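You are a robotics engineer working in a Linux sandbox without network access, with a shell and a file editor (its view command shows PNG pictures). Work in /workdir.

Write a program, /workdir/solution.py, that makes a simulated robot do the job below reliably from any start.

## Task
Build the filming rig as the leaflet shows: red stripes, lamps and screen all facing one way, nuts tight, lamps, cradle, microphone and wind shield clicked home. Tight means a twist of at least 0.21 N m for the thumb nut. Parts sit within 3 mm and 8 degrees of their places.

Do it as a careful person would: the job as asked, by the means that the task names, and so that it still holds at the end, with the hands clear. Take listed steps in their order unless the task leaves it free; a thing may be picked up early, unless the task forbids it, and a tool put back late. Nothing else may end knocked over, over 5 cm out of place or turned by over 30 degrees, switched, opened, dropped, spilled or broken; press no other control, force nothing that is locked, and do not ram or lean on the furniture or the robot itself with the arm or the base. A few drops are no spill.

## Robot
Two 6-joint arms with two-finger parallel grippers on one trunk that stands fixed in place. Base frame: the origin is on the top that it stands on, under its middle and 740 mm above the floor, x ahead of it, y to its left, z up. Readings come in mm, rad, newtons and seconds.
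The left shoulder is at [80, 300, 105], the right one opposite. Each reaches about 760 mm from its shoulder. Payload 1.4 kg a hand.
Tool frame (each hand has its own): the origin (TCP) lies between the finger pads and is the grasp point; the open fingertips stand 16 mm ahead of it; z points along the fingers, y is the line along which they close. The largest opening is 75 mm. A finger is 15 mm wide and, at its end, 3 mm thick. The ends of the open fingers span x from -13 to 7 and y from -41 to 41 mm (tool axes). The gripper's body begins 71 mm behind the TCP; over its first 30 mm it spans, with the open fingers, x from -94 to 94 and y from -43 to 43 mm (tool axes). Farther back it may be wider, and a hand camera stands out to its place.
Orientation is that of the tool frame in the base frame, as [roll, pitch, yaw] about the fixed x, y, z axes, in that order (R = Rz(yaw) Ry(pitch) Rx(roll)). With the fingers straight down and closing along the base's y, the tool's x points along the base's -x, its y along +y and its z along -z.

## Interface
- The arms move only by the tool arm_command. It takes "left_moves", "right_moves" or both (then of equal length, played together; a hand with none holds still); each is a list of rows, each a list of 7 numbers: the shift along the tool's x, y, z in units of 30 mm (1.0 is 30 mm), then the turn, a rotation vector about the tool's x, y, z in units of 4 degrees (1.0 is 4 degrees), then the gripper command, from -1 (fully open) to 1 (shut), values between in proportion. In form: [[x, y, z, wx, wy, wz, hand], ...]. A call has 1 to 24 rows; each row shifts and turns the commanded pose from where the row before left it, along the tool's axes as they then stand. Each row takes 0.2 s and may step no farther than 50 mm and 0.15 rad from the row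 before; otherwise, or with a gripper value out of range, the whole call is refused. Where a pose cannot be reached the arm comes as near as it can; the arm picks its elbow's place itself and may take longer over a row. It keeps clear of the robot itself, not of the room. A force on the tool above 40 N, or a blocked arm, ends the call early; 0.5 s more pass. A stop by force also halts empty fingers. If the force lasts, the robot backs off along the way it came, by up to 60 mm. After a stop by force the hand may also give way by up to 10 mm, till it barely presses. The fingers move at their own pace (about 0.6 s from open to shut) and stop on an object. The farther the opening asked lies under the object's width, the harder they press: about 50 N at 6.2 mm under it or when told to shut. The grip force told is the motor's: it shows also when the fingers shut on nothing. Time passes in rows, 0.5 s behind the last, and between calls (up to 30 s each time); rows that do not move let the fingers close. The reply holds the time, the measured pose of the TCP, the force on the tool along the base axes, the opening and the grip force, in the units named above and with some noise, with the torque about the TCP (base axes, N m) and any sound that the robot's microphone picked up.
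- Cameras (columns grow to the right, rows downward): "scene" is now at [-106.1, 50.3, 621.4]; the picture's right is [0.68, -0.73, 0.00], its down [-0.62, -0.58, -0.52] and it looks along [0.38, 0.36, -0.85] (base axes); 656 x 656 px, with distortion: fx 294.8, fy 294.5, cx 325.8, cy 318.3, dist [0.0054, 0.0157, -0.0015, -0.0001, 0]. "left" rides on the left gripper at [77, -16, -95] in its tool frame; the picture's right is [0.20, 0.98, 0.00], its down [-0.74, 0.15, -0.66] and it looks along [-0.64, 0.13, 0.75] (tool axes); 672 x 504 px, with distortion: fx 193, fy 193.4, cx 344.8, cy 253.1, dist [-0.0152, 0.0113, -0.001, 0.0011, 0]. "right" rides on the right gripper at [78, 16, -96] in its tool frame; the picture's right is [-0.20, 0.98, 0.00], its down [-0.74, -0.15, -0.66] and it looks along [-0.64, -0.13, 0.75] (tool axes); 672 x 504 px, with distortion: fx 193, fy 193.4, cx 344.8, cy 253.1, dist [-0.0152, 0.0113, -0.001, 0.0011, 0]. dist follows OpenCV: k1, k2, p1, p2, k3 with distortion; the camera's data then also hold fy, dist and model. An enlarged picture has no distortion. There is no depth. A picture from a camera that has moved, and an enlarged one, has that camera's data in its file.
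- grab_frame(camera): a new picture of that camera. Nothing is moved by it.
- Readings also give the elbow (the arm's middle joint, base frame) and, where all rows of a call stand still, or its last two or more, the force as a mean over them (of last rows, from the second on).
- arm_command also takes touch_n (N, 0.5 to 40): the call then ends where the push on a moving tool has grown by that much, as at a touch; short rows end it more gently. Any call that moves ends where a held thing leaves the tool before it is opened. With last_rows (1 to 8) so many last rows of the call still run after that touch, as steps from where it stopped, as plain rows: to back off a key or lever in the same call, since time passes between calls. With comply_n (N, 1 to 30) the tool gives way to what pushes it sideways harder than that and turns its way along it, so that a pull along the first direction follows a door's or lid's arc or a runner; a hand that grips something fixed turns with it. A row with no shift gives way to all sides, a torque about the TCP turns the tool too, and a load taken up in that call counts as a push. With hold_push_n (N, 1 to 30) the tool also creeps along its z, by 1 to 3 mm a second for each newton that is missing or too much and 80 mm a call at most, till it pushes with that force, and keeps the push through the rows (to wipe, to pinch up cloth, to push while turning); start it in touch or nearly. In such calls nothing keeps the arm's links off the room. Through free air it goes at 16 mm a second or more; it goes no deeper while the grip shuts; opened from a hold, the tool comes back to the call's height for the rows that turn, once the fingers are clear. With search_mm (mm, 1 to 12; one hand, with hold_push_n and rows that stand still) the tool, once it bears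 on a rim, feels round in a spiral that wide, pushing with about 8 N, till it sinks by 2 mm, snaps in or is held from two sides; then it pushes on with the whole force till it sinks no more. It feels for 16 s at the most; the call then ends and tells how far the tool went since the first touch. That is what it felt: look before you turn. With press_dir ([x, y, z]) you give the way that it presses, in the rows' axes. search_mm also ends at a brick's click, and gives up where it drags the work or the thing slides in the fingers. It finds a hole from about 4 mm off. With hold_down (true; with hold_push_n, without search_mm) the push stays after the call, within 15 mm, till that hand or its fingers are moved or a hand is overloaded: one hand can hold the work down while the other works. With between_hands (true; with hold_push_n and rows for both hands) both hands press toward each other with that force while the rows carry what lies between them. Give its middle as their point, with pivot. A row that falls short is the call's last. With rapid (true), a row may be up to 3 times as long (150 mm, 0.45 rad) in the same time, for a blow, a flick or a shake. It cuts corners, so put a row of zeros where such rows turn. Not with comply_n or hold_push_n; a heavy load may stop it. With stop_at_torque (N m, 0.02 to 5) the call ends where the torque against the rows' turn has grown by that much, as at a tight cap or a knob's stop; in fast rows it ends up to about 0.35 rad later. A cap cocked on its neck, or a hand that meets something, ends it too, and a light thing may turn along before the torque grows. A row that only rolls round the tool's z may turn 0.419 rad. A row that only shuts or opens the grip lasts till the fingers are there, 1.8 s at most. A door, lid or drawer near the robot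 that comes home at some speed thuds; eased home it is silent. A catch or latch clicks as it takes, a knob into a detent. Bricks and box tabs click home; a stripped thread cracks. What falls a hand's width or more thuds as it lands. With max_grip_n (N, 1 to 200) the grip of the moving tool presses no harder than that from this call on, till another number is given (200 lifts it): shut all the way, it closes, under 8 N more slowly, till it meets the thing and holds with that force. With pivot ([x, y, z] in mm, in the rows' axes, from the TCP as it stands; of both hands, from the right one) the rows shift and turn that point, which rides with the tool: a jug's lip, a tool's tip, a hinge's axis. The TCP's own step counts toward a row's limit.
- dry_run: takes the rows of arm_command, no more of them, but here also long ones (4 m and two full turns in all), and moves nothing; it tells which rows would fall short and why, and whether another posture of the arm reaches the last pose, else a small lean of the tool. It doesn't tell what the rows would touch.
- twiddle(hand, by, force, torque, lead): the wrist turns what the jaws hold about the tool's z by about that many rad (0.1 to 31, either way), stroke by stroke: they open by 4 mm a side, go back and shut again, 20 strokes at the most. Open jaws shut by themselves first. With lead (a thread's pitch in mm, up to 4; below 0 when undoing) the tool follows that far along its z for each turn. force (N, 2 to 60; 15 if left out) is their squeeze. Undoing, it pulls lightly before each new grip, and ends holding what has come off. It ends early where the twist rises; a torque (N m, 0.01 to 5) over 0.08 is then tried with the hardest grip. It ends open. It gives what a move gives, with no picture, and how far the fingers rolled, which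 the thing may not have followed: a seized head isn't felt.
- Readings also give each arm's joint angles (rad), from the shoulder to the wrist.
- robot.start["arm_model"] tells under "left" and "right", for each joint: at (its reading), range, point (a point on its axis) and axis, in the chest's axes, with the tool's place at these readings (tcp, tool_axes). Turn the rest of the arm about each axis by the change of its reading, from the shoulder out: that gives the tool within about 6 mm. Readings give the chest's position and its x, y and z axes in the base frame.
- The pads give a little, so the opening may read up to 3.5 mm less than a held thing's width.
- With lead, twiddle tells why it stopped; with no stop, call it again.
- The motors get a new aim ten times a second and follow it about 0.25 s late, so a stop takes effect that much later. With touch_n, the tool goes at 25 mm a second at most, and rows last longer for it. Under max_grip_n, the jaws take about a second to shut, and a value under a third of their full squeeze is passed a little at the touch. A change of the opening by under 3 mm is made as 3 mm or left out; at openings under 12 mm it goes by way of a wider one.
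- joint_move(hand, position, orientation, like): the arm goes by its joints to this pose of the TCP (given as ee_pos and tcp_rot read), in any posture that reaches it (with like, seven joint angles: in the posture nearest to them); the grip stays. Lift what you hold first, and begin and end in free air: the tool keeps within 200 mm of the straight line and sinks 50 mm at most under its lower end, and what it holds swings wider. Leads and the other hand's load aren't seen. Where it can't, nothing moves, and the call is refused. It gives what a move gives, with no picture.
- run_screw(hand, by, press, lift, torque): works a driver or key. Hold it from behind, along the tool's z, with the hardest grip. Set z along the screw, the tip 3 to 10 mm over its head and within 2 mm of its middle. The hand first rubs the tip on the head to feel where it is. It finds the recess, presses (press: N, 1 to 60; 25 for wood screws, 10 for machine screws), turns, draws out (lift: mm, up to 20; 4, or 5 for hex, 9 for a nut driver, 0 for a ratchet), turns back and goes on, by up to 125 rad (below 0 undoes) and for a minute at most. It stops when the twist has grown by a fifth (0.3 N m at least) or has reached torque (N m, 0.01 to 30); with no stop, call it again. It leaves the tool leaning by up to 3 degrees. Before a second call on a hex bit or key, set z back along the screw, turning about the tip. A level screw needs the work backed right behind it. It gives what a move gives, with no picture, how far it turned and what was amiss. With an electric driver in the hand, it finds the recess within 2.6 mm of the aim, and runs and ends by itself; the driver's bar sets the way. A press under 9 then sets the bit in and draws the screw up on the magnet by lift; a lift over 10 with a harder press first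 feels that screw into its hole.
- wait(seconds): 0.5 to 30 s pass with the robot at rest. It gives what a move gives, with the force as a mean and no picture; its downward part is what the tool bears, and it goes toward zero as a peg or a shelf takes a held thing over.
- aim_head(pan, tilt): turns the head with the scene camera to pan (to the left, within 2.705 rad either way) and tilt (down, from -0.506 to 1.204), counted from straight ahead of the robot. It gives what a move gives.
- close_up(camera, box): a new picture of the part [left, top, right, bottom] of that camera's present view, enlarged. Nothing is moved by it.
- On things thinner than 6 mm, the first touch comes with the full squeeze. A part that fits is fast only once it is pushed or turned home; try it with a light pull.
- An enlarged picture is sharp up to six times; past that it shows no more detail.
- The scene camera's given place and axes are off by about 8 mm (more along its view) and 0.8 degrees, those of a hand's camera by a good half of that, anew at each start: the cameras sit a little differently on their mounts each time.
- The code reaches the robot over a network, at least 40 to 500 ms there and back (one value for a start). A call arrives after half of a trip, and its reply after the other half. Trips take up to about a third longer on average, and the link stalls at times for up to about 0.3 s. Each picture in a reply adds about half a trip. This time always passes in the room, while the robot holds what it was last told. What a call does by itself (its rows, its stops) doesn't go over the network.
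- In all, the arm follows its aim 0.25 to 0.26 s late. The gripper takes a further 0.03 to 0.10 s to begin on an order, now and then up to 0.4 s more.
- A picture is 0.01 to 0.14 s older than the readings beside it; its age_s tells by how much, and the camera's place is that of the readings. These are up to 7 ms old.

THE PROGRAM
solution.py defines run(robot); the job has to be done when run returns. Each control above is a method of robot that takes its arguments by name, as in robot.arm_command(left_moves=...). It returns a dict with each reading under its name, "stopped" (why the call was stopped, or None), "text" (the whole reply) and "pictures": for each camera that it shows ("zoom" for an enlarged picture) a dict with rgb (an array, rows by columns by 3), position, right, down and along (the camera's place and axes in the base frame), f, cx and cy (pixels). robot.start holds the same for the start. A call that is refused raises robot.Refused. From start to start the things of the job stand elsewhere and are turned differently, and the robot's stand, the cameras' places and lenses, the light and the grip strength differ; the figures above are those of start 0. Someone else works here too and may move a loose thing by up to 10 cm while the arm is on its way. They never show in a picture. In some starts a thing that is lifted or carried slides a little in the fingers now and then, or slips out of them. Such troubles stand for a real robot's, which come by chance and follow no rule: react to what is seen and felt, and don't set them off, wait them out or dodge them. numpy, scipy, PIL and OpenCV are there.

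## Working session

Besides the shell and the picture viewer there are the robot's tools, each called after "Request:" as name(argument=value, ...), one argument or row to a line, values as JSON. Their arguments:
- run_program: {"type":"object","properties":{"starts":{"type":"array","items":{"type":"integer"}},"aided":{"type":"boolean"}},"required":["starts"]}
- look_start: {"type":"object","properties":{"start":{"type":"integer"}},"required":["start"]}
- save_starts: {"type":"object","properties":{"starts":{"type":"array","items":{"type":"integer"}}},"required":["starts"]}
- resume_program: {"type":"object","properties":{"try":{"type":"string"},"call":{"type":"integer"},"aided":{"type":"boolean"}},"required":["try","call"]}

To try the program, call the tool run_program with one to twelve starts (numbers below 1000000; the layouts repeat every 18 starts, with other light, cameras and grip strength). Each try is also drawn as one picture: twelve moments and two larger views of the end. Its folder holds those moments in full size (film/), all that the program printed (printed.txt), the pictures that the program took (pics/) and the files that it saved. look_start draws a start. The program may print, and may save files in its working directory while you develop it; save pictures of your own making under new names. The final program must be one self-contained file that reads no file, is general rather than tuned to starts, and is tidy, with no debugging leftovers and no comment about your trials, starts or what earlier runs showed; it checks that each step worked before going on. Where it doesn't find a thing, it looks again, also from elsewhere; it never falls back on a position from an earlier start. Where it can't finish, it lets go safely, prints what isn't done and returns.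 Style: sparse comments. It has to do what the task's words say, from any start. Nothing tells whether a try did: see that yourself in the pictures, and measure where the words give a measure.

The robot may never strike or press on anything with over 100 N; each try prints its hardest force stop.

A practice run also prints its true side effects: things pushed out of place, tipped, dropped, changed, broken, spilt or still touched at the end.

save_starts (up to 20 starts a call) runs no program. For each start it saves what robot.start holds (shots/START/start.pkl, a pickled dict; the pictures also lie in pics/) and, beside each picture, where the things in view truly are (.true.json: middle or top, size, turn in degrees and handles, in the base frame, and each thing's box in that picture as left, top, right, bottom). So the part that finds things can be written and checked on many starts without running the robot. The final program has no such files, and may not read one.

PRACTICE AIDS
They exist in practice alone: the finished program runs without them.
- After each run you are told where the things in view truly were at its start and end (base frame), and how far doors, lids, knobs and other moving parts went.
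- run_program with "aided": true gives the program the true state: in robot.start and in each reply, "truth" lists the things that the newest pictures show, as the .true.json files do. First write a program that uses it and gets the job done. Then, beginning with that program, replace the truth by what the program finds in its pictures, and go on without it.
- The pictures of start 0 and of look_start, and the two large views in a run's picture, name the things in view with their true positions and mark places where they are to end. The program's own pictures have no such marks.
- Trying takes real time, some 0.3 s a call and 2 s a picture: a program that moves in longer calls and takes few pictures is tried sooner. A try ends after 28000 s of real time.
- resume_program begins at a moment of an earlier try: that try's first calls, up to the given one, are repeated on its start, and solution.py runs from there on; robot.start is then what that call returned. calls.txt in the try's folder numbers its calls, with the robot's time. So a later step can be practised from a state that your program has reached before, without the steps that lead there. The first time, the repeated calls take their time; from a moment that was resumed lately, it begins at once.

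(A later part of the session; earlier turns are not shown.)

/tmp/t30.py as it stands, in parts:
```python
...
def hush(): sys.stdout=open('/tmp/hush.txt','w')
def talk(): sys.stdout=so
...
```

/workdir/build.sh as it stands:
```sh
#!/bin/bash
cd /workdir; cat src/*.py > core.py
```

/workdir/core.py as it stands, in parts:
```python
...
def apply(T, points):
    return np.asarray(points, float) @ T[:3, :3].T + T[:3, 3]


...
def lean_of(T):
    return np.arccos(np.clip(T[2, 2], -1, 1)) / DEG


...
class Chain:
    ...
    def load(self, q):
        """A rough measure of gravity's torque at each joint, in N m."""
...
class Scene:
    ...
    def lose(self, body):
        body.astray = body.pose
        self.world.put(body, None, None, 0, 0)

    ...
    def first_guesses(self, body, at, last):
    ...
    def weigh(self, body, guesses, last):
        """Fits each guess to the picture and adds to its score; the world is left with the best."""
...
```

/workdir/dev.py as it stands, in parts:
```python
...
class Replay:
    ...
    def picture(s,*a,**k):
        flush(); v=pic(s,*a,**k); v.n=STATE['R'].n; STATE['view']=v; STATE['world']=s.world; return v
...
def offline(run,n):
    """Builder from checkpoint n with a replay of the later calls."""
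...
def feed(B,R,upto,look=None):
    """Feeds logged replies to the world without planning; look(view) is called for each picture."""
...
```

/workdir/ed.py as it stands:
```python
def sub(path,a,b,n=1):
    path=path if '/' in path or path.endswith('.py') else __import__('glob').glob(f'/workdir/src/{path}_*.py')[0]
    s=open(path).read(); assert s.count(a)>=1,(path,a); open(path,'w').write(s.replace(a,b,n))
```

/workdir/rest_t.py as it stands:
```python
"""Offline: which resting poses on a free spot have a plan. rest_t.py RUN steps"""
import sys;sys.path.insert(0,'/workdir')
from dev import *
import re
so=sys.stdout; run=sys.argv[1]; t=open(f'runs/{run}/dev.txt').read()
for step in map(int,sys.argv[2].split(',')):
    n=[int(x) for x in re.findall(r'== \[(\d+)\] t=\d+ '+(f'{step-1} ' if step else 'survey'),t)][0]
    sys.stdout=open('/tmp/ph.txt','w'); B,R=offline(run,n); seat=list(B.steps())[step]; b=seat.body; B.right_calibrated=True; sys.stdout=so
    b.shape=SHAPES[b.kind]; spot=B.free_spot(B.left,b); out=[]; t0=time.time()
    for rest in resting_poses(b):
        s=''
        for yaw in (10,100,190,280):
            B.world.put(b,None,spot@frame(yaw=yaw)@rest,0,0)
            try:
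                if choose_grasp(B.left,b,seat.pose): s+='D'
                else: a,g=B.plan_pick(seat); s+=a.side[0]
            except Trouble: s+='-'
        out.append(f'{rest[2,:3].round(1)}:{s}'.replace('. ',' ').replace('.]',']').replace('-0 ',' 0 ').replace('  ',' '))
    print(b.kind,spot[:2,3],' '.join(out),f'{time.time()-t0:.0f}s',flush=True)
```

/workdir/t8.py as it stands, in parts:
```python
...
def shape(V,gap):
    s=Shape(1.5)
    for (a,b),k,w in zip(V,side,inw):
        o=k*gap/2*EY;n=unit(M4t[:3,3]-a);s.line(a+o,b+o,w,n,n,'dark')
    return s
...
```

```bash
cd /workdir; grep -n "def bar_shape" -A12 src/25_models.py; python3 - <<'E'
from ed import sub
sub('66','''b.kind in ("base", "lamp tray", "phone tray")]''','''b.kind in ("base", "bar", "lamp tray", "phone tray")]''')
E
./build.sh; cat > /tmp/t31.py <<'E'
import sys; sys.path.insert(0,'/workdir'); sys.path.insert(0,'/tmp')
from t30 import *
for at in ([415,172,20.],[425,160,10],[405,185,10]):
    hush(); B,R=offline('029_start68',50); b=B.remote; B.lose(b); last=b.astray; feed(B,R,65); at=np.array(at)
    g=B.weigh(b,B.first_guesses(b,at,last),last); talk(); print('68',[(round(float(s),1),round(lean_of(p)),apply(p,b.shape.middle).round()) for s,p in g[:4]])
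E
python3 /tmp/t31.py
```

```text
35:def bar_shape():
36-    s = Shape().box(both(17.7), both(159.8), (0, 14), "any").patch((12.9, 17.5), both(155.2), 14, "red")
37-    for y in (-135, 0, 135):
38-        s.patch(both(6.4), both(6.4, y), 14, "any")
39-    return s.circle(4.4, (0, -75, 14), "any").circle(4.4, (0, 75, 14), "any")
40-
41-
42-def lamp_shape():
43-    s = Shape().box(both(5.9), both(5.9), (0, 12), "any", skip=("z+",)).box(both(9), both(9), (12, 22))
44-    s.box((-9.8, 9.8), both(26.8), (22.2, 71.8), "dark", skip=("x+y-", "x+y+", "x+z-"))
45-    s.box((-25.9, -9.8), both(21.3), (22.2, 61.9), "dark", skip=("x+",)).patch((-23.1, -9.8), both(18.5), 61.9, "dark")
46-    s.box((9.8, 17.8), both(26.8), (22.2, 25), "dark", skip=("x-", "z+"))
47-    for k in (-1, 1):
68 [(24.5, 1, array([427., 170.,  23.])), (24.2, 1, array([427., 170.,  23.])), (24.2, 1, array([427., 170.,  23.])), (21.5, 1, array([427., 170.,  23.]))]
68 [(24.5, 1, array([427., 170.,  23.])), (24.4, 1, array([427., 170.,  23.])), (24.3, 1, array([427., 170.,  23.])), (24.3, 1, array([427., 170.,  23.]))]
68 [(24.4, 1, array([427., 170.,  23.])), (24.4, 1, array([427., 170.,  23.])), (24.4, 1, array([427., 170.,  23.])), (24.3, 1, array([427., 170.,  22.]))]
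```

```bash
cd /workdir; ls runs | grep 028 | head -3; (timeout 550 python3 rest_t.py $(ls runs | grep 028 | head -1) 0,1,2,3,5,6 > /tmp/r1.txt 2>&1 &) ; sed -i 's#/tmp/ph.txt#/tmp/ph%d.txt#; s#ph%d.txt'"'"',#ph%d.txt'"'"'%step,#' rest_t.py; timeout 550 python3 rest_t.py $(ls runs | grep 028 | head -1) 8,9,11,13,15 > /tmp/r2.txt 2>&1; sleep 5; cat /tmp/r1.txt /tmp/r2.txt | cut -c1-330
```

```text
028_start36
028_start37
028_start38
remote [375.  80.] [0 0 1]:DDDD [0 1 0]:lrrl [-1 0 0]:lrrr [1 0 0]:rrrr [ 0 -1 0]:rlrr [ 0 0 -1]:rrrr 13s
microphone [330. 575.] [-1  0.3 0 ]:llll [ 0 0 -1]:llll [0 0 1]:DDDD 37s
shield [375. 140.] [-0.9 -0.5 0 ]:rrlr [0 0 1]:DDDD [-0.3 0.5 -0.8]:rrrr [ 0 0 -1]:rrrr 16s
tube [330. 575.] [-0.3 1  0 ]:llll [0 0 1]:DDDD [ 0 0 -1]:llll 107s
bar [405. 380.] [0 0 1]:DDDD [0 1 0]:---D [-1 0 0]:llll [1 0 0]:llll [ 0 -1 0]:-D-- [ 0 0 -1]:llll 32s
nut [405. 470.] [-0.9 -0.5 0 ]:llll [ 0 0 -1]:llll [0 0 1]:DDDD 38s
cradle [405. 470.] [ 0 -1 0]:llDl [0 1 0]:llll [ 1 0 -0]:llll [ 0 -0.5 0.9]:DDDD [-1  0 -0.1]:llll [0 0.5 0.9]:DlDD [0 0 1]:DDDD 47s
lamp [375. 155.] [0.2 0.7 0.7]:lrll [ 0.2 -0.7 0.7]:llll [0 1 0]:llll [-1 0 0]:rrll [0.3 0.9 0 ]:llll [1 0 0]:rlrr [ 0 0 -1]:rrrr [ 0.5 0 -0.9]:rrrr [ 0 -1 0]:llll [ 0.3 -0.9 0 ]:llrl [0 0.7 0.7]:llll [ 0 -0.7 0.7]:llll [0 0 1]:DDDD 105s
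battery [180. -70.] [0 0 1]:DDDD [0 1 0]:rrrr [-1 0 0]:rrrr [1 0 0]:rrrr [ 0 -1 0]:rDrD [ 0 0 -1]:rrrr 26s
filter [360.  65.] [0 0 1]:DlDD [0 1 0]:rrrr [-1 0 0]:rrrr [1 0 0]:rrrr [ 0 -1 0]:rDrr [ 0 0 -1]:rrrr 58s
phone [405. 470.] [0 0 1]:DlDD [0 1 0]:llll [-1 0 0]:llll [1 0 0]:llll [ 0 -1 0]:llDl [ 0 0 -1]:llll 36s
```

```bash
cd /workdir; ./build.sh; cp core.py solution.py; cp core.py old/core_030.py; python3 -m pyflakes solution.py 2>&1 | head; awk 'length>135' solution.py | wc -l
```

```text
python3.13: No module named pyflakes
0
```

Request:
run_program(
  starts=[1000,1001,1002,1003,1004,1005,1006,1007,1008,1009,1010,1011],
)

```text
start 1000: the program ran to its end; ended at 1531 s after 1022 calls; force stops 0; side effects: none; picture: runs/030_start1000/film.png
truly, at the start (base frame, mm): rig base middle [240.0, 300.0, 61.0], turned 90.0 degrees; cross bar middle [373.0, 284.0, 7.0], turned 96.0 degrees; spacer tube middle [239.0, 589.0, 44.0], turned 88.0 degrees; battery pack middle [200.0, -81.0, 31.0], turned 107.0 degrees; warm filter middle [248.0, -67.0, 35.0], turned 107.0 degrees; spacer tube middle [241.0, 651.0, 44.0], turned 88.0 degrees; battery pack middle [172.0, 11.0, 31.0], turned 107.0 degrees; warm filter middle [220.0, 25.0, 35.0], turned 107.0 degrees; smartphone middle [124.0, 594.0, 40.0], turned 88.0 degrees; shutter remote middle [333.0, -42.0, 9.0], turned 68.0 degrees; thumb nut middle [312.0, 574.0, 8.0], turned 62.0 degrees; video lamp middle [139.0, -99.0, 44.0], turned 107.0 degrees; thumb nut middle [389.0, 558.0, 8.0], turned 81.0 degrees; video lamp middle [111.0, -7.0, 44.0], turned 107.0 degrees; phone cradle middle [179.0, 591.0, 45.0], turned 88.0 degrees; stick microphone middle [236.0, 527.0, 49.0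], turned 88.0 degrees
truly, at the end (base frame, mm): rig base middle [240.0, 300.0, 61.0], turned 90.0 degrees; cross bar middle [200.0, 299.0, 99.0], turned 90.0 degrees; spacer tube middle [200.0, 225.0, 52.0], turned 30.0 degrees; battery pack middle [184.0, 434.0, 155.0], turned 89.0 degrees; warm filter middle [213.0, 434.0, 151.0], turned 89.0 degrees; spacer tube middle [200.0, 376.0, 52.0], turned 90.0 degrees; battery pack middle [183.0, 164.0, 155.0], turned 90.0 degrees; warm filter middle [212.0, 165.0, 151.0], turned 90.0 degrees; smartphone middle [200.0, 298.0, 170.0], turned 90.0 degrees; shutter remote middle [270.0, 345.0, 21.0], turned 90.0 degrees; thumb nut middle [200.0, 225.0, 113.0], turned -47.0 degrees; video lamp middle [195.0, 164.0, 130.0], turned 90.0 degrees; thumb nut middle [200.0, 375.0, 113.0], turned 39.0 degrees; video lamp middle [197.0, 434.0, 130.0], turned 89.0 degrees; phone cradle middle [200.0, 299.0, 131.0], turned 90.0 degrees; stick microphone middle [270.0, 250.0, 55.0], turned -15.0 degrees

start 1001: the program ran to its end; ended at 1926 s after 1131 calls; force stops 0; side effects: none; picture: runs/030_start1001/film.png
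truly, at the start (base frame, mm): rig base middle [240.0, 400.0, 61.0], turned 90.0 degrees; cross bar middle [396.0, 402.0, 7.0], turned 104.0 degrees; spacer tube middle [254.0, 692.0, 44.0], turned 82.0 degrees; battery pack middle [172.0, 58.0, 31.0], turned 62.0 degrees; warm filter middle [216.0, 34.0, 35.0], turned 62.0 degrees; spacer tube middle [263.0, 753.0, 44.0], turned 82.0 degrees; battery pack middle [218.0, 142.0, 31.0], turned 62.0 degrees; warm filter middle [261.0, 119.0, 35.0], turned 62.0 degrees; smartphone middle [141.0, 708.0, 40.0], turned 82.0 degrees; shutter remote middle [433.0, 179.0, 9.0], turned 90.0 degrees; thumb nut middle [446.0, 601.0, 8.0], turned 71.0 degrees; video lamp middle [116.0, 88.0, 44.0], turned 62.0 degrees; thumb nut middle [342.0, 639.0, 8.0], turned 54.0 degrees; video lamp middle [161.0, 173.0, 44.0], turned 62.0 degrees; phone cradle middle [195.0, 700.0, 45.0], turned 82.0 degrees; stick microphone middle [246.0, 630.0, 49.0], turned 82.0 degrees
truly, at the end (base frame, mm): rig base middle [240.0, 400.0, 61.0], turned 90.0 degrees; cross bar middle [200.0, 400.0, 99.0], turned 90.0 degrees; spacer tube middle [200.0, 324.0, 52.0], turned 60.0 degrees; battery pack middle [183.0, 534.0, 155.0], turned 91.0 degrees; warm filter middle [212.0, 535.0, 151.0], turned 91.0 degrees; spacer tube middle [200.0, 476.0, 52.0], turned 60.0 degrees; battery pack middle [185.0, 265.0, 155.0], turned 91.0 degrees; warm filter middle [214.0, 265.0, 151.0], turned 92.0 degrees; smartphone middle [200.0, 400.0, 170.0], turned 90.0 degrees; shutter remote middle [269.0, 445.0, 21.0], turned 90.0 degrees; thumb nut middle [200.0, 475.0, 113.0], turned 70.0 degrees; video lamp middle [197.0, 264.0, 130.0], turned 91.0 degrees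; thumb nut middle [200.0, 325.0, 113.0], turned -16.0 degrees; video lamp middle [195.0, 535.0, 130.0], turned 91.0 degrees; phone cradle middle [200.0, 400.0, 131.0], turned 91.0 degrees; stick microphone middle [270.0, 350.0, 55.0], turned 15.0 degrees
Trouble with the phone: it does not go in.
Trouble with the phone: it does not go in.

start 1002: the program ran to its end; ended at 2824 s after 1541 calls; force stops 1, the hardest at 43 N; side effects: none; picture: runs/030_start1002/film.png
truly, at the start (base frame, mm): rig base middle [240.0, 300.0, 61.0], turned 90.0 degrees; cross bar middle [406.0, 294.0, 7.0], turned 94.0 degrees; spacer tube middle [285.0, 589.0, 44.0], turned 98.0 degrees; battery pack middle [177.0, -83.0, 31.0], turned 78.0 degrees; warm filter middle [226.0, -93.0, 35.0], turned 78.0 degrees; spacer tube middle [277.0, 651.0, 44.0], turned 98.0 degrees; battery pack middle [197.0, 11.0, 31.0], turned 78.0 degrees; warm filter middle [246.0, 1.0, 35.0], turned 78.0 degrees; smartphone middle [172.0, 573.0, 40.0], turned 98.0 degrees; shutter remote middle [364.0, -41.0, 9.0], turned 124.0 degrees; thumb nut middle [393.0, 507.0, 8.0], turned 71.0 degrees; video lamp middle [115.0, -70.0, 44.0], turned 78.0 degrees; thumb nut middle [457.0, 577.0, 8.0], turned 96.0 degrees; video lamp middle [134.0, 24.0, 44.0], turned 78.0 degrees; phone cradle middle [226.0, 581.0, 45.0], turned 98.0 degrees; stick microphone middle [294.0, 528.0, 49.0], turned 98.0 degrees
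truly, at the end (base frame, mm): rig base middle [224.0, 268.0, 61.0], turned 94.0 degrees; cross bar middle [185.0, 266.0, 99.0], turned 93.0 degrees; spacer tube middle [189.0, 191.0, 52.0], turned 33.0 degrees; battery pack middle [161.0, 400.0, 155.0], turned 93.0 degrees; warm filter middle [189.0, 401.0, 151.0], turned 93.0 degrees; battery pack middle [176.0, 130.0, 155.0], turned 93.0 degrees; warm filter middle [206.0, 132.0, 151.0], turned 93.0 degrees; smartphone middle [172.0, 573.0, 40.0], turned 98.0 degrees; thumb nut middle [189.0, 191.0, 113.0], turned -15.0 degrees; video lamp middle [189.0, 131.0, 130.0], turned 93.0 degrees; video lamp middle [173.0, 401.0, 130.0], turned 93.0 degrees; phone cradle middle [185.0, 266.0, 131.0], turned 93.0 degrees; stick microphone middle [257.0, 220.0, 55.0], turned 64.0 degrees; wind shield middle [257.0, 220.0, 91.0], turned 79.0 degrees; lamp holder middle [176.0, -42.0, 10.0], turned 80.0 degrees; phone holder middle [231.0, 582.0, 10.0], turned 98.0 degrees
Trouble with the lamp: stopped in row 22 (left hand): the force on the tool passed its limit at 43 N (the readings are from after the stop); the commanded pose is now the measured one.
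Trouble with the lamp: its seat is not where it was.
Trouble with the filter: it is not in its place.
Stopped: the filter is not to be found. Not in place: filter, phone.

start 1003: the program ran to its end; ended at 1771 s after 982 calls; force stops 0; side effects: none; picture: runs/030_start1003/film.png
truly, at the start (base frame, mm): rig base middle [240.0, 350.0, 61.0], turned 90.0 degrees; cross bar middle [379.0, 334.0, 7.0], turned 85.0 degrees; spacer tube middle [255.0, 648.0, 44.0], turned 82.0 degrees; battery pack middle [200.0, -14.0, 31.0], turned 91.0 degrees; warm filter middle [250.0, -13.0, 35.0], turned 91.0 degrees; spacer tube middle [264.0, 709.0, 44.0], turned 82.0 degrees; battery pack middle [198.0, 82.0, 31.0], turned 91.0 degrees; warm filter middle [247.0, 83.0, 35.0], turned 91.0 degrees; smartphone middle [142.0, 664.0, 40.0], turned 82.0 degrees; shutter remote middle [411.0, 26.0, 9.0], turned 73.0 degrees; thumb nut middle [355.0, 567.0, 8.0], turned 105.0 degrees; video lamp middle [136.0, -15.0, 44.0], turned 91.0 degrees; thumb nut middle [394.0, 670.0, 8.0], turned 80.0 degrees; video lamp middle [134.0, 81.0, 44.0], turned 91.0 degrees; phone cradle middle [196.0, 656.0, 45.0], turned 82.0 degrees; stick microphone middle [247.0, 587.0, 49.0], turned 82.0 degrees
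truly, at the end (base frame, mm): rig base middle [240.0, 350.0, 61.0], turned 90.0 degrees; cross bar middle [200.0, 350.0, 99.0], turned 90.0 degrees; spacer tube middle [199.0, 275.0, 52.0], turned 45.0 degrees; battery pack middle [182.0, 485.0, 155.0], turned 89.0 degrees; warm filter middle [211.0, 485.0, 151.0], turned 90.0 degrees; battery pack middle [184.0, 214.0, 155.0], turned 92.0 degrees; warm filter middle [213.0, 214.0, 151.0], turned 91.0 degrees; smartphone middle [200.0, 350.0, 170.0], turned 90.0 degrees; shutter remote middle [270.0, 396.0, 21.0], turned 90.0 degrees; thumb nut middle [200.0, 275.0, 113.0], turned 8.0 degrees; video lamp middle [197.0, 215.0, 130.0], turned 91.0 degrees; thumb nut middle [200.0, 425.0, 113.0], turned 40.0 degrees; video lamp middle [195.0, 485.0, 130.0], turned 90.0 degrees; phone cradle middle [200.0, 350.0, 131.0], turned 91.0 degrees; stick microphone middle [270.0, 300.0, 55.0], turned 0.0 degrees; wind shield middle [270.0, 300.0, 91.0], turned 106.0 degrees

start 1004: the program ran to its end; ended at 1755 s after 1039 calls; force stops 1, the hardest at 52 N; side effects: none; picture: runs/030_start1004/film.png
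truly, at the start (base frame, mm): rig base middle [240.0, 300.0, 61.0], turned 90.0 degrees; cross bar middle [409.0, 283.0, 7.0], turned 103.0 degrees; spacer tube middle [284.0, 589.0, 44.0], turned 88.0 degrees; battery pack middle [198.0, -70.0, 31.0], turned 65.0 degrees; warm filter middle [243.0, -91.0, 35.0], turned 65.0 degrees; spacer tube middle [286.0, 651.0, 44.0], turned 88.0 degrees; battery pack middle [238.0, 17.0, 31.0], turned 65.0 degrees; warm filter middle [283.0, -4.0, 35.0], turned 65.0 degrees; smartphone middle [169.0, 593.0, 40.0], turned 88.0 degrees; shutter remote middle [432.0, -12.0, 9.0], turned 73.0 degrees; thumb nut middle [431.0, 478.0, 8.0], turned 116.0 degrees; video lamp middle [140.0, -44.0, 44.0], turned 65.0 degrees; thumb nut middle [357.0, 583.0, 8.0], turned 100.0 degrees; video lamp middle [180.0, 44.0, 44.0], turned 65.0 degrees; phone cradle middle [224.0, 591.0, 45.0], turned 88.0 degrees; stick microphone middle [282.0, 527.0, 49.0], turned 88.0 degrees
truly, at the end (base frame, mm): rig base middle [240.0, 300.0, 61.0], turned 90.0 degrees; cross bar middle [200.0, 300.0, 99.0], turned 90.0 degrees; spacer tube middle [201.0, 225.0, 52.0], turned 31.0 degrees; battery pack middle [182.0, 435.0, 155.0], turned 90.0 degrees; warm filter middle [211.0, 435.0, 151.0], turned 90.0 degrees; spacer tube middle [200.0, 374.0, 52.0], turned 90.0 degrees; battery pack middle [183.0, 165.0, 155.0], turned 90.0 degrees; warm filter middle [213.0, 165.0, 151.0], turned 90.0 degrees; smartphone middle [200.0, 299.0, 170.0], turned 90.0 degrees; shutter remote middle [270.0, 344.0, 21.0], turned 90.0 degrees; thumb nut middle [200.0, 375.0, 113.0], turned 101.0 degrees; video lamp middle [196.0, 165.0, 130.0], turned 90.0 degrees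; thumb nut middle [200.0, 225.0, 113.0], turned -17.0 degrees; video lamp middle [195.0, 435.0, 130.0], turned 90.0 degrees; phone cradle middle [200.0, 300.0, 131.0], turned 91.0 degrees; stick microphone middle [270.0, 250.0, 55.0], turned 60.0 degrees
Trouble with the lamp: stopped in row 15 (left hand): the force on the tool passed its limit at 52 N (the readings are from after the stop); the commanded pose is now the measured one.
Trouble with the lamp: something is in the hand's way.

start 1005: the program ran to its end; ended at 1575 s after 1023 calls; force stops 0; side effects: none; picture: runs/030_start1005/film.png
truly, at the start (base frame, mm): rig base middle [240.0, 300.0, 61.0], turned 90.0 degrees; cross bar middle [418.0, 280.0, 7.0], turned 81.0 degrees; spacer tube middle [270.0, 571.0, 44.0], turned 93.0 degrees; battery pack middle [173.0, -55.0, 31.0], turned 72.0 degrees; warm filter middle [220.0, -71.0, 35.0], turned 72.0 degrees; spacer tube middle [267.0, 633.0, 44.0], turned 93.0 degrees; battery pack middle [203.0, 36.0, 31.0], turned 72.0 degrees; warm filter middle [251.0, 20.0, 35.0], turned 72.0 degrees; smartphone middle [155.0, 565.0, 40.0], turned 93.0 degrees; shutter remote middle [352.0, -18.0, 9.0], turned 61.0 degrees; thumb nut middle [367.0, 479.0, 8.0], turned 88.0 degrees; video lamp middle [112.0, -35.0, 44.0], turned 72.0 degrees; thumb nut middle [415.0, 503.0, 8.0], turned 95.0 degrees; video lamp middle [142.0, 56.0, 44.0], turned 72.0 degrees; phone cradle middle [210.0, 568.0, 45.0], turned 93.0 degrees; stick microphone middle [273.0, 509.0, 49.0], turned 93.0 degrees
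truly, at the end (base frame, mm): rig base middle [240.0, 300.0, 61.0], turned 90.0 degrees; cross bar middle [200.0, 300.0, 99.0], turned 90.0 degrees; spacer tube middle [200.0, 225.0, 52.0], turned 45.0 degrees; battery pack middle [183.0, 436.0, 155.0], turned 90.0 degrees; warm filter middle [212.0, 436.0, 151.0], turned 90.0 degrees; spacer tube middle [199.0, 375.0, 52.0], turned 90.0 degrees; battery pack middle [183.0, 165.0, 155.0], turned 90.0 degrees; warm filter middle [213.0, 165.0, 151.0], turned 90.0 degrees; smartphone middle [200.0, 300.0, 170.0], turned 90.0 degrees; shutter remote middle [270.0, 344.0, 21.0], turned 90.0 degrees; thumb nut middle [200.0, 375.0, 113.0], turned 39.0 degrees; video lamp middle [196.0, 165.0, 130.0], turned 91.0 degrees; thumb nut middle [200.0, 225.0, 113.0], turned 7.0 degrees; video lamp middle [196.0, 435.0, 130.0], turned 90.0 degrees; phone cradle middle [200.0, 300.0, 131.0], turned 90.0 degrees; stick microphone middle [270.0, 250.0, 55.0], turned 60.0 degrees

start 1006: the program ran to its end; ended at 1490 s after 973 calls; force stops 0; side effects: none; picture: runs/030_start1006/film.png
truly, at the start (base frame, mm): rig base middle [240.0, 400.0, 61.0], turned 90.0 degrees; cross bar middle [414.0, 421.0, 7.0], turned 93.0 degrees; spacer tube middle [244.0, 656.0, 44.0], turned 96.0 degrees; battery pack middle [238.0, 49.0, 31.0], turned 105.0 degrees; warm filter middle [286.0, 62.0, 35.0], turned 105.0 degrees; spacer tube middle [238.0, 717.0, 44.0], turned 96.0 degrees; battery pack middle [213.0, 142.0, 31.0], turned 105.0 degrees; warm filter middle [261.0, 155.0, 35.0], turned 105.0 degrees; smartphone middle [130.0, 644.0, 40.0], turned 96.0 degrees; shutter remote middle [379.0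, 67.0, 9.0], turned 79.0 degrees; thumb nut middle [350.0, 598.0, 8.0], turned 58.0 degrees; video lamp middle [176.0, 33.0, 44.0], turned 105.0 degrees; thumb nut middle [432.0, 624.0, 8.0], turned 114.0 degrees; video lamp middle [151.0, 125.0, 44.0], turned 105.0 degrees; phone cradle middle [185.0, 650.0, 45.0], turned 96.0 degrees; stick microphone middle [250.0, 594.0, 49.0], turned 96.0 degrees
truly, at the end (base frame, mm): rig base middle [240.0, 400.0, 61.0], turned 90.0 degrees; cross bar middle [200.0, 400.0, 99.0], turned 90.0 degrees; spacer tube middle [200.0, 325.0, 52.0], turned 75.0 degrees; battery pack middle [184.0, 535.0, 155.0], turned 90.0 degrees; warm filter middle [212.0, 534.0, 151.0], turned 90.0 degrees; spacer tube middle [200.0, 475.0, 52.0], turned 75.0 degrees; battery pack middle [184.0, 264.0, 155.0], turned 91.0 degrees; warm filter middle [214.0, 265.0, 151.0], turned 91.0 degrees; smartphone middle [200.0, 399.0, 170.0], turned 90.0 degrees; shutter remote middle [270.0, 444.0, 21.0], turned 90.0 degrees; thumb nut middle [200.0, 325.0, 113.0], turned 13.0 degrees; video lamp middle [197.0, 265.0, 130.0], turned 91.0 degrees; thumb nut middle [200.0, 475.0, 113.0], turned 98.0 degrees; video lamp middle [196.0, 535.0, 130.0], turned 90.0 degrees; phone cradle middle [200.0, 400.0, 131.0], turned 90.0 degrees; wind shield middle [270.0, 350.0, 91.0], turned 151.0 degrees

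start 1007: the program ran to its end; ended at 1791 s after 1165 calls; force stops 0; side effects: none; picture: runs/030_start1007/film.png
truly, at the start (base frame, mm): rig base middle [240.0, 300.0, 61.0], turned 90.0 degrees; cross bar middle [390.0, 327.0, 7.0], turned 77.0 degrees; spacer tube middle [237.0, 628.0, 44.0], turned 80.0 degrees; battery pack middle [228.0, -65.0, 31.0], turned 104.0 degrees; warm filter middle [276.0, -53.0, 35.0], turned 104.0 degrees; spacer tube middle [247.0, 689.0, 44.0], turned 80.0 degrees; battery pack middle [205.0, 28.0, 31.0], turned 104.0 degrees; warm filter middle [253.0, 40.0, 35.0], turned 104.0 degrees; smartphone middle [124.0, 647.0, 40.0], turned 80.0 degrees; shutter remote middle [367.0, -29.0, 9.0], turned 90.0 degrees; thumb nut middle [232.0, 485.0, 8.0], turned 111.0 degrees; video lamp middle [166.0, -80.0, 44.0], turned 104.0 degrees; thumb nut middle [333.0, 573.0, 8.0], turned 64.0 degrees; video lamp middle [143.0, 13.0, 44.0], turned 104.0 degrees; phone cradle middle [178.0, 638.0, 45.0], turned 80.0 degrees; stick microphone middle [227.0, 567.0, 49.0], turned 80.0 degrees
truly, at the end (base frame, mm): rig base middle [240.0, 300.0, 61.0], turned 90.0 degrees; cross bar middle [200.0, 300.0, 99.0], turned 90.0 degrees; spacer tube middle [201.0, 225.0, 52.0], turned 30.0 degrees; battery pack middle [183.0, 434.0, 155.0], turned 91.0 degrees; warm filter middle [211.0, 435.0, 151.0], turned 90.0 degrees; battery pack middle [184.0, 164.0, 155.0], turned 90.0 degrees; warm filter middle [213.0, 164.0, 151.0], turned 91.0 degrees; smartphone middle [201.0, 299.0, 170.0], turned 90.0 degrees; shutter remote middle [269.0, 344.0, 21.0], turned 90.0 degrees; thumb nut middle [200.0, 375.0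, 113.0], turned 70.0 degrees; video lamp middle [197.0, 164.0, 130.0], turned 90.0 degrees; thumb nut middle [200.0, 225.0, 113.0], turned -47.0 degrees; video lamp middle [195.0, 435.0, 130.0], turned 90.0 degrees; phone cradle middle [200.0, 300.0, 131.0], turned 90.0 degrees; stick microphone middle [270.0, 250.0, 55.0], turned -15.0 degrees; wind shield middle [270.0, 250.0, 91.0], turned 120.0 degrees
Trouble with the phone: stopped in row 3 (right hand): the arm was blocked; the commanded pose is now the measured one.
Trouble with the phone: stopped in row 2 (right hand): the arm was blocked; the commanded pose is now the measured one.
Trouble with the phone: stopped in row 3 (right hand): the arm was blocked; the commanded pose is now the measured one.
Trouble with the phone: stopped in row 2 (right hand): the arm was blocked; the commanded pose is now the measured one.
Trouble with the phone: stopped in row 2 (right hand): the arm was blocked; the commanded pose is now the measured one.
Trouble with the phone: stopped in row 2 (right hand): the arm was blocked; the commanded pose is now the measured one.

start 1008: the program ran to its end; ended at 1626 s after 1030 calls; force stops 0; side effects: none; picture: runs/030_start1008/film.png
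truly, at the start (base frame, mm): rig base middle [240.0, 400.0, 61.0], turned 90.0 degrees; cross bar middle [395.0, 383.0, 7.0], turned 87.0 degrees; spacer tube middle [272.0, 727.0, 44.0], turned 98.0 degrees; battery pack middle [195.0, 55.0, 31.0], turned 82.0 degrees; warm filter middle [245.0, 48.0, 35.0], turned 82.0 degrees; spacer tube middle [263.0, 788.0, 44.0], turned 98.0 degrees; battery pack middle [209.0, 150.0, 31.0], turned 82.0 degrees; warm filter middle [258.0, 143.0, 35.0], turned 82.0 degrees; smartphone middle [158.0, 710.0, 40.0], turned 98.0 degrees; shutter remote middle [393.0, 79.0, 9.0], turned 61.0 degrees; thumb nut middle [447.0, 617.0, 8.0], turned 83.0 degrees; video lamp middle [132.0, 64.0, 44.0], turned 82.0 degrees; thumb nut middle [398.0, 697.0, 8.0], turned 105.0 degrees; video lamp middle [146.0, 159.0, 44.0], turned 82.0 degrees; phone cradle middle [213.0, 718.0, 45.0], turned 98.0 degrees; stick microphone middle [281.0, 665.0, 49.0], turned 98.0 degrees
truly, at the end (base frame, mm): rig base middle [240.0, 400.0, 61.0], turned 90.0 degrees; cross bar middle [200.0, 400.0, 99.0], turned 90.0 degrees; spacer tube middle [200.0, 325.0, 52.0], turned 75.0 degrees; battery pack middle [184.0, 535.0, 155.0], turned 90.0 degrees; warm filter middle [212.0, 535.0, 151.0], turned 90.0 degrees; spacer tube middle [200.0, 475.0, 52.0], turned 75.0 degrees; battery pack middle [183.0, 264.0, 155.0], turned 90.0 degrees; warm filter middle [213.0, 265.0, 151.0], turned 90.0 degrees; smartphone middle [200.0, 400.0, 170.0], turned 90.0 degrees; shutter remote middle [269.0, 446.0, 21.0], turned 89.0 degrees; thumb nut middle [200.0, 325.0, 113.0], turned 43.0 degrees; video lamp middle [196.0, 265.0, 130.0], turned 90.0 degrees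; thumb nut middle [200.0, 475.0, 113.0], turned 71.0 degrees; video lamp middle [196.0, 535.0, 130.0], turned 90.0 degrees; phone cradle middle [200.0, 400.0, 131.0], turned 90.0 degrees; wind shield middle [270.0, 350.0, 91.0], turned 90.0 degrees
Trouble with the bar: it has slipped out.

start 1009: the program ran to its end; ended at 1673 s after 950 calls; force stops 0; side effects: none; picture: runs/030_start1009/film.png
truly, at the start (base frame, mm): rig base middle [240.0, 400.0, 61.0], turned 90.0 degrees; cross bar middle [393.0, 385.0, 7.0], turned 97.0 degrees; spacer tube middle [262.0, 719.0, 44.0], turned 65.0 degrees; battery pack middle [193.0, 36.0, 31.0], turned 83.0 degrees; warm filter middle [242.0, 30.0, 35.0], turned 83.0 degrees; spacer tube middle [288.0, 775.0, 44.0], turned 65.0 degrees; battery pack middle [205.0, 132.0, 31.0], turned 83.0 degrees; warm filter middle [255.0, 125.0, 35.0], turned 83.0 degrees; smartphone middle [158.0, 767.0, 40.0], turned 65.0 degrees; shutter remote middle [426.0, 133.0, 9.0], turned 88.0 degrees; thumb nut middle [304.0, 571.0, 8.0], turned 108.0 degrees; video lamp middle [129.0, 44.0, 44.0], turned 83.0 degrees; thumb nut middle [422.0, 617.0, 8.0], turned 104.0 degrees; video lamp middle [142.0, 140.0, 44.0], turned 83.0 degrees; phone cradle middle [208.0, 744.0, 45.0], turned 65.0 degrees; stick microphone middle [236.0, 662.0, 49.0], turned 65.0 degrees
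truly, at the end (base frame, mm): rig base middle [240.0, 400.0, 61.0], turned 90.0 degrees; cross bar middle [200.0, 399.0, 99.0], turned 90.0 degrees; spacer tube middle [200.0, 324.0, 52.0], turned 60.0 degrees; battery pack middle [183.0, 535.0, 155.0], turned 90.0 degrees; warm filter middle [213.0, 534.0, 151.0], turned 90.0 degrees; spacer tube middle [200.0, 475.0, 52.0], turned 60.0 degrees; battery pack middle [184.0, 265.0, 155.0], turned 90.0 degrees; warm filter middle [213.0, 264.0, 151.0], turned 90.0 degrees; smartphone middle [200.0, 399.0, 170.0], turned 90.0 degrees; shutter remote middle [271.0, 444.0, 21.0], turned 90.0 degrees; thumb nut middle [200.0, 325.0, 113.0], turned 42.0 degrees; video lamp middle [197.0, 264.0, 130.0], turned 90.0 degrees; thumb nut middle [200.0, 475.0, 113.0], turned 70.0 degrees; video lamp middle [196.0, 534.0, 130.0], turned 90.0 degrees; phone cradle middle [200.0, 399.0, 131.0], turned 91.0 degrees; wind shield middle [270.0, 350.0, 91.0], turned 151.0 degrees

start 1010: the program ran to its end; ended at 1804 s after 1077 calls; force stops 0; side effects: none; picture: runs/030_start1010/film.png
truly, at the start (base frame, mm): rig base middle [240.0, 300.0, 61.0], turned 90.0 degrees; cross bar middle [406.0, 304.0, 7.0], turned 95.0 degrees; spacer tube middle [263.0, 601.0, 44.0], turned 98.0 degrees; battery pack middle [195.0, -82.0, 31.0], turned 93.0 degrees; warm filter middle [245.0, -79.0, 35.0], turned 93.0 degrees; spacer tube middle [255.0, 662.0, 44.0], turned 98.0 degrees; battery pack middle [190.0, 14.0, 31.0], turned 93.0 degrees; warm filter middle [240.0, 17.0, 35.0], turned 93.0 degrees; smartphone middle [149.0, 585.0, 40.0], turned 98.0 degrees; shutter remote middle [408.0, 3.0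, 9.0], turned 126.0 degrees; thumb nut middle [412.0, 511.0, 8.0], turned 68.0 degrees; video lamp middle [132.0, -85.0, 44.0], turned 93.0 degrees; thumb nut middle [393.0, 589.0, 8.0], turned 110.0 degrees; video lamp middle [126.0, 11.0, 44.0], turned 93.0 degrees; phone cradle middle [204.0, 593.0, 45.0], turned 98.0 degrees; stick microphone middle [272.0, 539.0, 49.0], turned 98.0 degrees
truly, at the end (base frame, mm): rig base middle [240.0, 300.0, 61.0], turned 90.0 degrees; cross bar middle [200.0, 301.0, 99.0], turned 90.0 degrees; spacer tube middle [201.0, 225.0, 52.0], turned 45.0 degrees; battery pack middle [183.0, 436.0, 155.0], turned 90.0 degrees; warm filter middle [212.0, 436.0, 151.0], turned 90.0 degrees; spacer tube middle [200.0, 375.0, 52.0], turned 105.0 degrees; battery pack middle [183.0, 166.0, 155.0], turned 90.0 degrees; warm filter middle [212.0, 166.0, 151.0], turned 90.0 degrees; smartphone middle [199.0, 300.0, 170.0], turned 90.0 degrees; shutter remote middle [270.0, 344.0, 21.0], turned 90.0 degrees; thumb nut middle [200.0, 225.0, 113.0], turned -22.0 degrees; video lamp middle [196.0, 166.0, 130.0], turned 90.0 degrees; thumb nut middle [200.0, 375.0, 113.0], turned 72.0 degrees; video lamp middle [196.0, 436.0, 130.0], turned 90.0 degrees; phone cradle middle [200.0, 301.0, 131.0], turned 90.0 degrees; stick microphone middle [270.0, 250.0, 55.0], turned 60.0 degrees
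Trouble with the nut: it has slipped out.

start 1011: the program ran to its end; ended at 1635 s after 1004 calls; force stops 0; side effects: none; picture: runs/030_start1011/film.png
truly, at the start (base frame, mm): rig base middle [240.0, 400.0, 61.0], turned 90.0 degrees; cross bar middle [406.0, 391.0, 7.0], turned 74.0 degrees; spacer tube middle [248.0, 705.0, 44.0], turned 76.0 degrees; battery pack middle [203.0, 108.0, 31.0], turned 92.0 degrees; warm filter middle [253.0, 110.0, 35.0], turned 92.0 degrees; spacer tube middle [264.0, 765.0, 44.0], turned 76.0 degrees; battery pack middle [200.0, 204.0, 31.0], turned 92.0 degrees; warm filter middle [250.0, 206.0, 35.0], turned 92.0 degrees; smartphone middle [137.0, 734.0, 40.0], turned 76.0 degrees; shutter remote middle [345.0, 73.0, 9.0], turned 92.0 degrees; thumb nut middle [384.0, 620.0, 8.0], turned 124.0 degrees; video lamp middle [139.0, 107.0, 44.0], turned 92.0 degrees; thumb nut middle [341.0, 686.0, 8.0], turned 119.0 degrees; video lamp middle [136.0, 203.0, 44.0], turned 92.0 degrees; phone cradle middle [190.0, 720.0, 45.0], turned 76.0 degrees; stick microphone middle [233.0, 645.0, 49.0], turned 76.0 degrees
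truly, at the end (base frame, mm): rig base middle [240.0, 400.0, 61.0], turned 90.0 degrees; cross bar middle [199.0, 400.0, 99.0], turned 90.0 degrees; spacer tube middle [200.0, 324.0, 52.0], turned 60.0 degrees; battery pack middle [184.0, 536.0, 155.0], turned 89.0 degrees; warm filter middle [212.0, 535.0, 151.0], turned 90.0 degrees; spacer tube middle [200.0, 476.0, 52.0], turned 60.0 degrees; battery pack middle [182.0, 266.0, 155.0], turned 90.0 degrees; warm filter middle [212.0, 266.0, 151.0], turned 90.0 degrees; smartphone middle [199.0, 400.0, 170.0], turned 90.0 degrees; shutter remote middle [269.0, 444.0, 21.0], turned 90.0 degrees; thumb nut middle [200.0, 325.0, 113.0], turned 71.0 degrees; video lamp middle [195.0, 265.0, 130.0], turned 90.0 degrees; thumb nut middle [200.0, 475.0, 113.0], turned 73.0 degrees; video lamp middle [196.0, 535.0, 130.0], turned 90.0 degrees; phone cradle middle [199.0, 400.0, 131.0], turned 90.0 degrees; wind shield middle [270.0, 350.0, 91.0], turned 135.0 degrees
```

```bash
cd /workdir; ls runs/030_start1002 | head; ls runs/030_start1002/pics | wc -l; head -c 1500 runs/030_start1002/calls.txt; grep -n -i "stop\|block" runs/030_start100[247]/calls.txt | cut -c1-260 | head -20
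```

```text
calls.txt
film
film.png
pics
printed.txt
solution.py
760
1 1.9 s joint_move
2 5.5 s arm_command
3 6.7 s wait
4 7.8 s wait
5 8.0 s grab_frame
6 17.7 s joint_move
7 20.8 s arm_command
8 22.0 s wait
9 22.2 s grab_frame
10 35.5 s joint_move
11 41.0 s arm_command
12 42.7 s arm_command
13 43.8 s wait
14 44.0 s grab_frame
15 49.8 s joint_move
16 52.8 s arm_command
17 54.0 s wait
18 54.1 s grab_frame
19 58.0 s joint_move
20 61.5 s arm_command
21 62.6 s wait
22 62.8 s grab_frame
23 68.6 s joint_move
24 74.1 s arm_command
25 75.2 s arm_command
26 76.4 s wait
27 76.5 s grab_frame
28 79.5 s joint_move
29 84.9 s arm_command
30 88.6 s arm_command
31 89.7 s wait
32 89.9 s grab_frame
33 91.7 s arm_command
34 92.9 s wait
35 93.1 s close_up
36 94.6 s arm_command
37 95.8 s wait
38 95.9 s close_up
39 97.2 s arm_command
40 98.4 s wait
41 99.8 s arm_command
42 101.2 s arm_command
43 102.4 s wait
44 102.6 s grab_frame
45 104.4 s joint_move
46 105.9 s arm_command
47 111.2 s arm_command
48 112.3 s wait
49 112.5 s grab_frame
50 114.2 s arm_command
51 115.3 s wait
52 115.5 s close_up
53 117.1 s arm_command
54 118.2 s wait
55 118.4 s close_up
56 119.8 s arm_command
57 121.0 s wait
58 122.4 s arm_command
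59 123.3 s arm_command
60 124.2 s arm_command
61 125.2 s arm_command
62 126.7 s arm_command
63 127.9 s wait
64 128.0 s grab_frame
65 128.9 s close_up
66 131.0 s joint_move
67 132.5 s arm_command
68 137.8 s arm_command
69 139.0 s wait
70 139.2 s grab_frame
71 141.1 s arm_command
72 142.3 s wait
73 142.4 s close_up
74 144.7 s arm_command
75 145.8 s wait
76 146.0
```

View /workdir/runs/030_start1002/film.png

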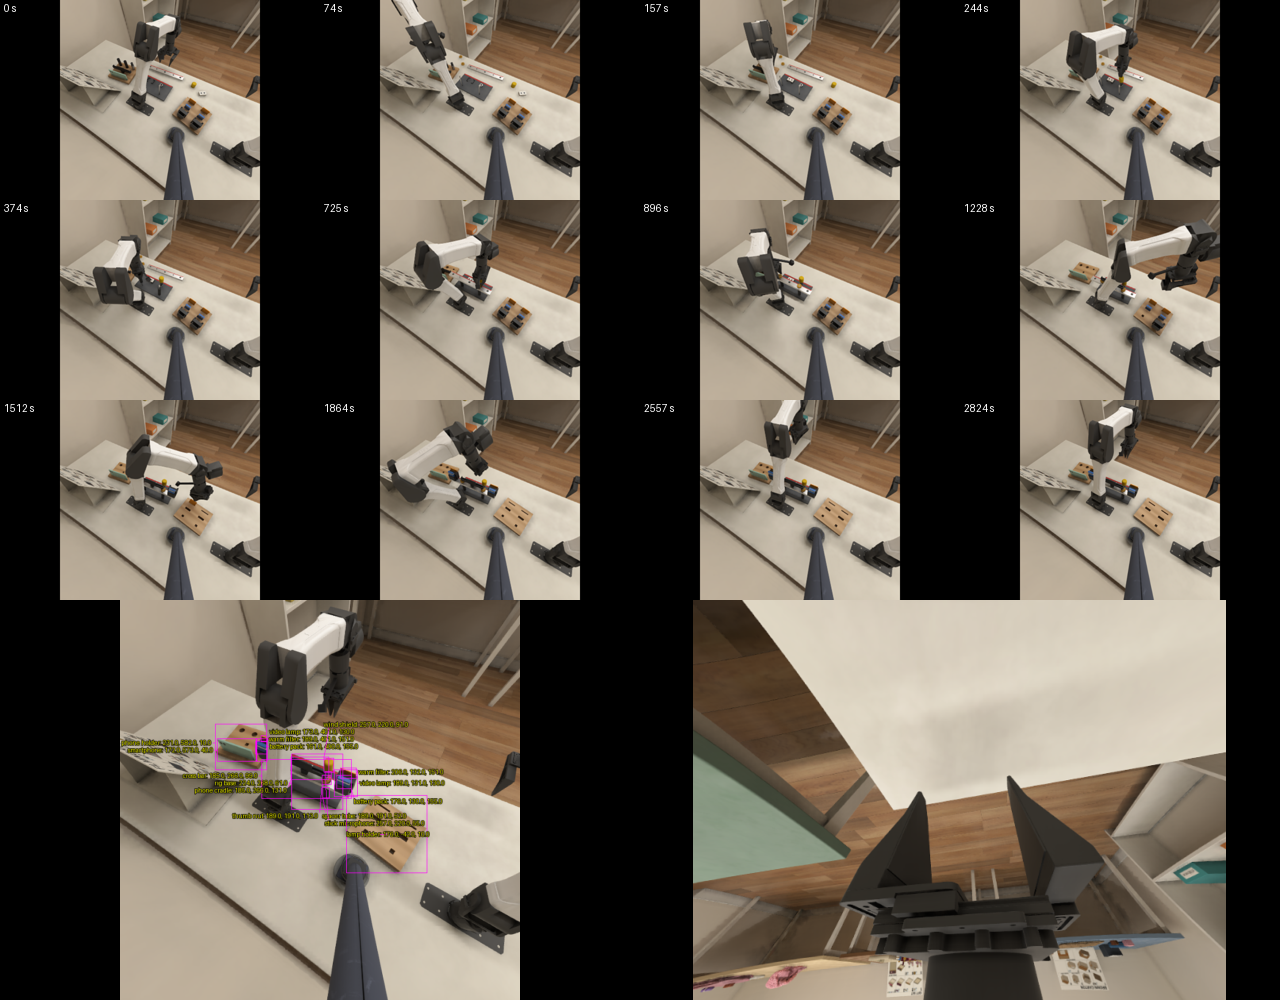

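```bash
cd /workdir; ls runs/030_start1002/pics | sed -n '1,6p'; cat runs/030_start1002/pics/001*.json | head -c 700; echo; cat > up.py <<'E'
"""Unaided runs: tool pose at each picture. up.py RUN a-b (picture numbers)"""
import sys,glob,json
from dev import *
d=glob.glob(f'runs/{sys.argv[1]}*')[0]
calls=[l.split() for l in open(d+'/calls.txt')]; pics=[c for c in calls if c[3] in('grab_frame','close_up')]
fs=sorted(glob.glob(d+'/pics/*.json')); fs=[f for f in fs if not f.split('/')[-1].startswith('000')]
a,b=map(int,sys.argv[2].split('-')); prev=0
for f,c in zip(fs,pics):
    n=int(c[0])
    if a<=n<=b:
        j=json.load(open(f)); j=j.get('camera',j) if not 'position' in j else j
        print(n,c[1],f.split('/')[-1][:-5],np.round(j['position']),np.round(j['along'],2),''.join(x[3][0] for x in calls[prev:n]))
    prev=n
E
awk '$2>1130 && $2<1300' runs/030_start1002/calls.txt | sed -n '1p;$p'
```

```text
000_left.json
000_left.png
000_right.json
000_right.png
000_scene.json
000_scene.png

707 1132.2 s joint_move
787 1299.0 s arm_commandcat: 'runs/030_start1002/pics/001*.json': No such file or directory
```

```bash
cd /workdir; ls runs/030_start1002/pics | sed -n '7,12p'; cat runs/030_start1002/pics/$(ls runs/030_start1002/pics | sed -n '7p') | tr -d ' \n' | head -c 600; echo;  python3 up.py 030_start1002 680-900
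```

```text
006_left.json
006_left.png
011_left.json
011_left.png
018_left.json
018_left.png
{"position":[266.3,234.1,296.7],"right":[-0.9735,0.1536,-0.1695],"down":[-0.0008,0.7389,0.6738],"along":[0.2287,0.6561,-0.7192],"f":193.0,"cx":344.8,"cy":253.1,"fy":193.4,"dist":[-0.0152,0.0113,-0.001,0.0011,0],"model":"radial","age_s":0.083}
680 1085.3 1306_left [ 93. 172. 286.] [-0.46 -0.66 -0.59] awc
683 1088.5 1307_zoom [ 93. 172. 286.] [-0.46 -0.66 -0.59] awc
691 1097.7 1311_left [260. 245. 285.] [ 0.46 -0.65 -0.61] awawaawg
698 1111.3 1312_zoom [260. 245. 285.] [ 0.46 -0.65 -0.61] jaaaawg
702 1119.6 1316_left [164. 270. 279.] [ 0.29 -0.79 -0.55] jawg
706 1128.0 131_left [322.  68. 166.] [ 0.63 -0.27 -0.72] jawg
711 1140.4 1320_left [ 59. 158. 319.] [ 0.77 -0.22 -0.6 ] jaawg
715 1148.7 1325_left [280. 232. 299.] [-0.32 -0.63 -0.71] jawg
719 1155.9 1326_zoom [280. 232. 299.] [-0.32 -0.63 -0.71] jawg
723 1165.6 1330_left [101. 159. 273.] [ 0.59 -0.66 -0.47] jawg
728 1179.2 1334_left [309. 223. 284.] [ 0.49 -0.64 -0.59] jaawg
733 1190.6 1335_zoom [309. 223. 284.] [ 0.49 -0.64 -0.59] jaawg
737 1200.4 1339_left [302. 189. 276.] [ 0.44 -0.71 -0.55] jawg
742 1211.8 1340_zoom [302. 189. 276.] [ 0.44 -0.71 -0.55] jaawg
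747 1224.5 1345_left [240.  20. 315.] [ 0.34  0.47 -0.81] jaawg
752 1237.2 134_zoom [321.  68. 156.] [ 0.62 -0.26 -0.74] jaawg
756 1243.3 1351_left [156.  66. 287.] [-0.19 -0.79 -0.59] jawg
761 1254.1 1352_zoom [156.  66. 287.] [-0.19 -0.79 -0.59] jaawg
765 1263.7 1356_left [237.  78. 279.] [ 0.08 -0.85 -0.52] jawg
769 1272.0 1357_zoom [237.  78. 279.] [ 0.08 -0.85 -0.52] jawg
772 1275.5 1361_left [106. -16. 294.] [ 0.7  -0.32 -0.64] awc
775 1278.5 1362_zoom [106. -16. 294.] [ 0.7  -0.32 -0.64] awc
785 1291.2 1367_left [337.  19. 299.] [-0.44 -0.59 -0.67] awaaaaaawg
790 1303.4 1368_zoom [337.  19. 299.] [-0.44 -0.59 -0.67] jaawg
793 1306.5 1372_left [367. 378. 277.] [ 0.81 -0.24 -0.54] awc
796 1309.9 1373_zoom [367. 378. 277.] [ 0.81 -0.24 -0.54] awc
802 1317.0 1377_left [178. 239. 287.] [ 0.78  0.06 -0.62] awaawg
806 1324.7 1382_left [204. 265. 301.] [-0.34 -0.61 -0.71] jawg
809 1328.3 1383_zoom [204. 265. 301.] [-0.34 -0.61 -0.71] awc
812 1331.3 1387_left [201. 205. 285.] [ 0.17 -0.78 -0.6 ] awc
822 1343.4 1388_zoom [201. 205. 285.] [ 0.17 -0.78 -0.6 ] awaaaaaawg
826 1352.2 138_zoom [319.  66. 120.] [ 0.62 -0.26 -0.74] jawg
829 1355.0 1392_left [ 87.  92. 301.] [ 0.7  -0.18 -0.69] awc
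832 1357.8 1393_zoom [ 86.  92. 301.] [ 0.7  -0.18 -0.69] awc
838 1364.6 1400_left [309. 160. 298.] [-0.39 -0.59 -0.71] awaawg
844 1379.6 1401_zoom [309. 160. 298.] [-0.39 -0.59 -0.71] jaaawg
847 1383.2 1405_left [322. 369. 278.] [ 0.8  -0.26 -0.54] awc
850 1386.1 1406_zoom [322. 369. 278.] [ 0.8  -0.26 -0.54] awc
860 1399.1 1410_left [171. -74. 304.] [ 0.7  -0.   -0.71] awaaaaaawg
861 1400.1 1414_left [225.  36. 277.] [ 0.01 -0.85 -0.53] c
867 1412.6 1415_zoom [225.  36. 277.] [ 0.01 -0.85 -0.53] jaaawg
870 1415.3 1419_left [155.   8. 281.] [-0.21 -0.82 -0.53] awc
873 1418.0 1420_zoom [155.   8. 281.] [-0.21 -0.82 -0.53] awc
879 1424.8 1424_left [372. 137. 265.] [ 0.52 -0.77 -0.37] awaawg
883 1432.3 1425_zoom [372. 137. 265.] [ 0.52 -0.77 -0.37] jawg
886 1435.6 1429_left [304.  -3. 299.] [ 0.66  0.25 -0.71] awc
889 1438.5 1434_left [236.  14. 272.] [ 0.04 -0.89 -0.45] awc
899 1450.7 1435_zoom [236.  14. 272.] [ 0.04 -0.89 -0.45] awaaaaaawg
900 1451.7 1439_left [223. 130. 285.] [ 0.1  -0.8  -0.59] c
```

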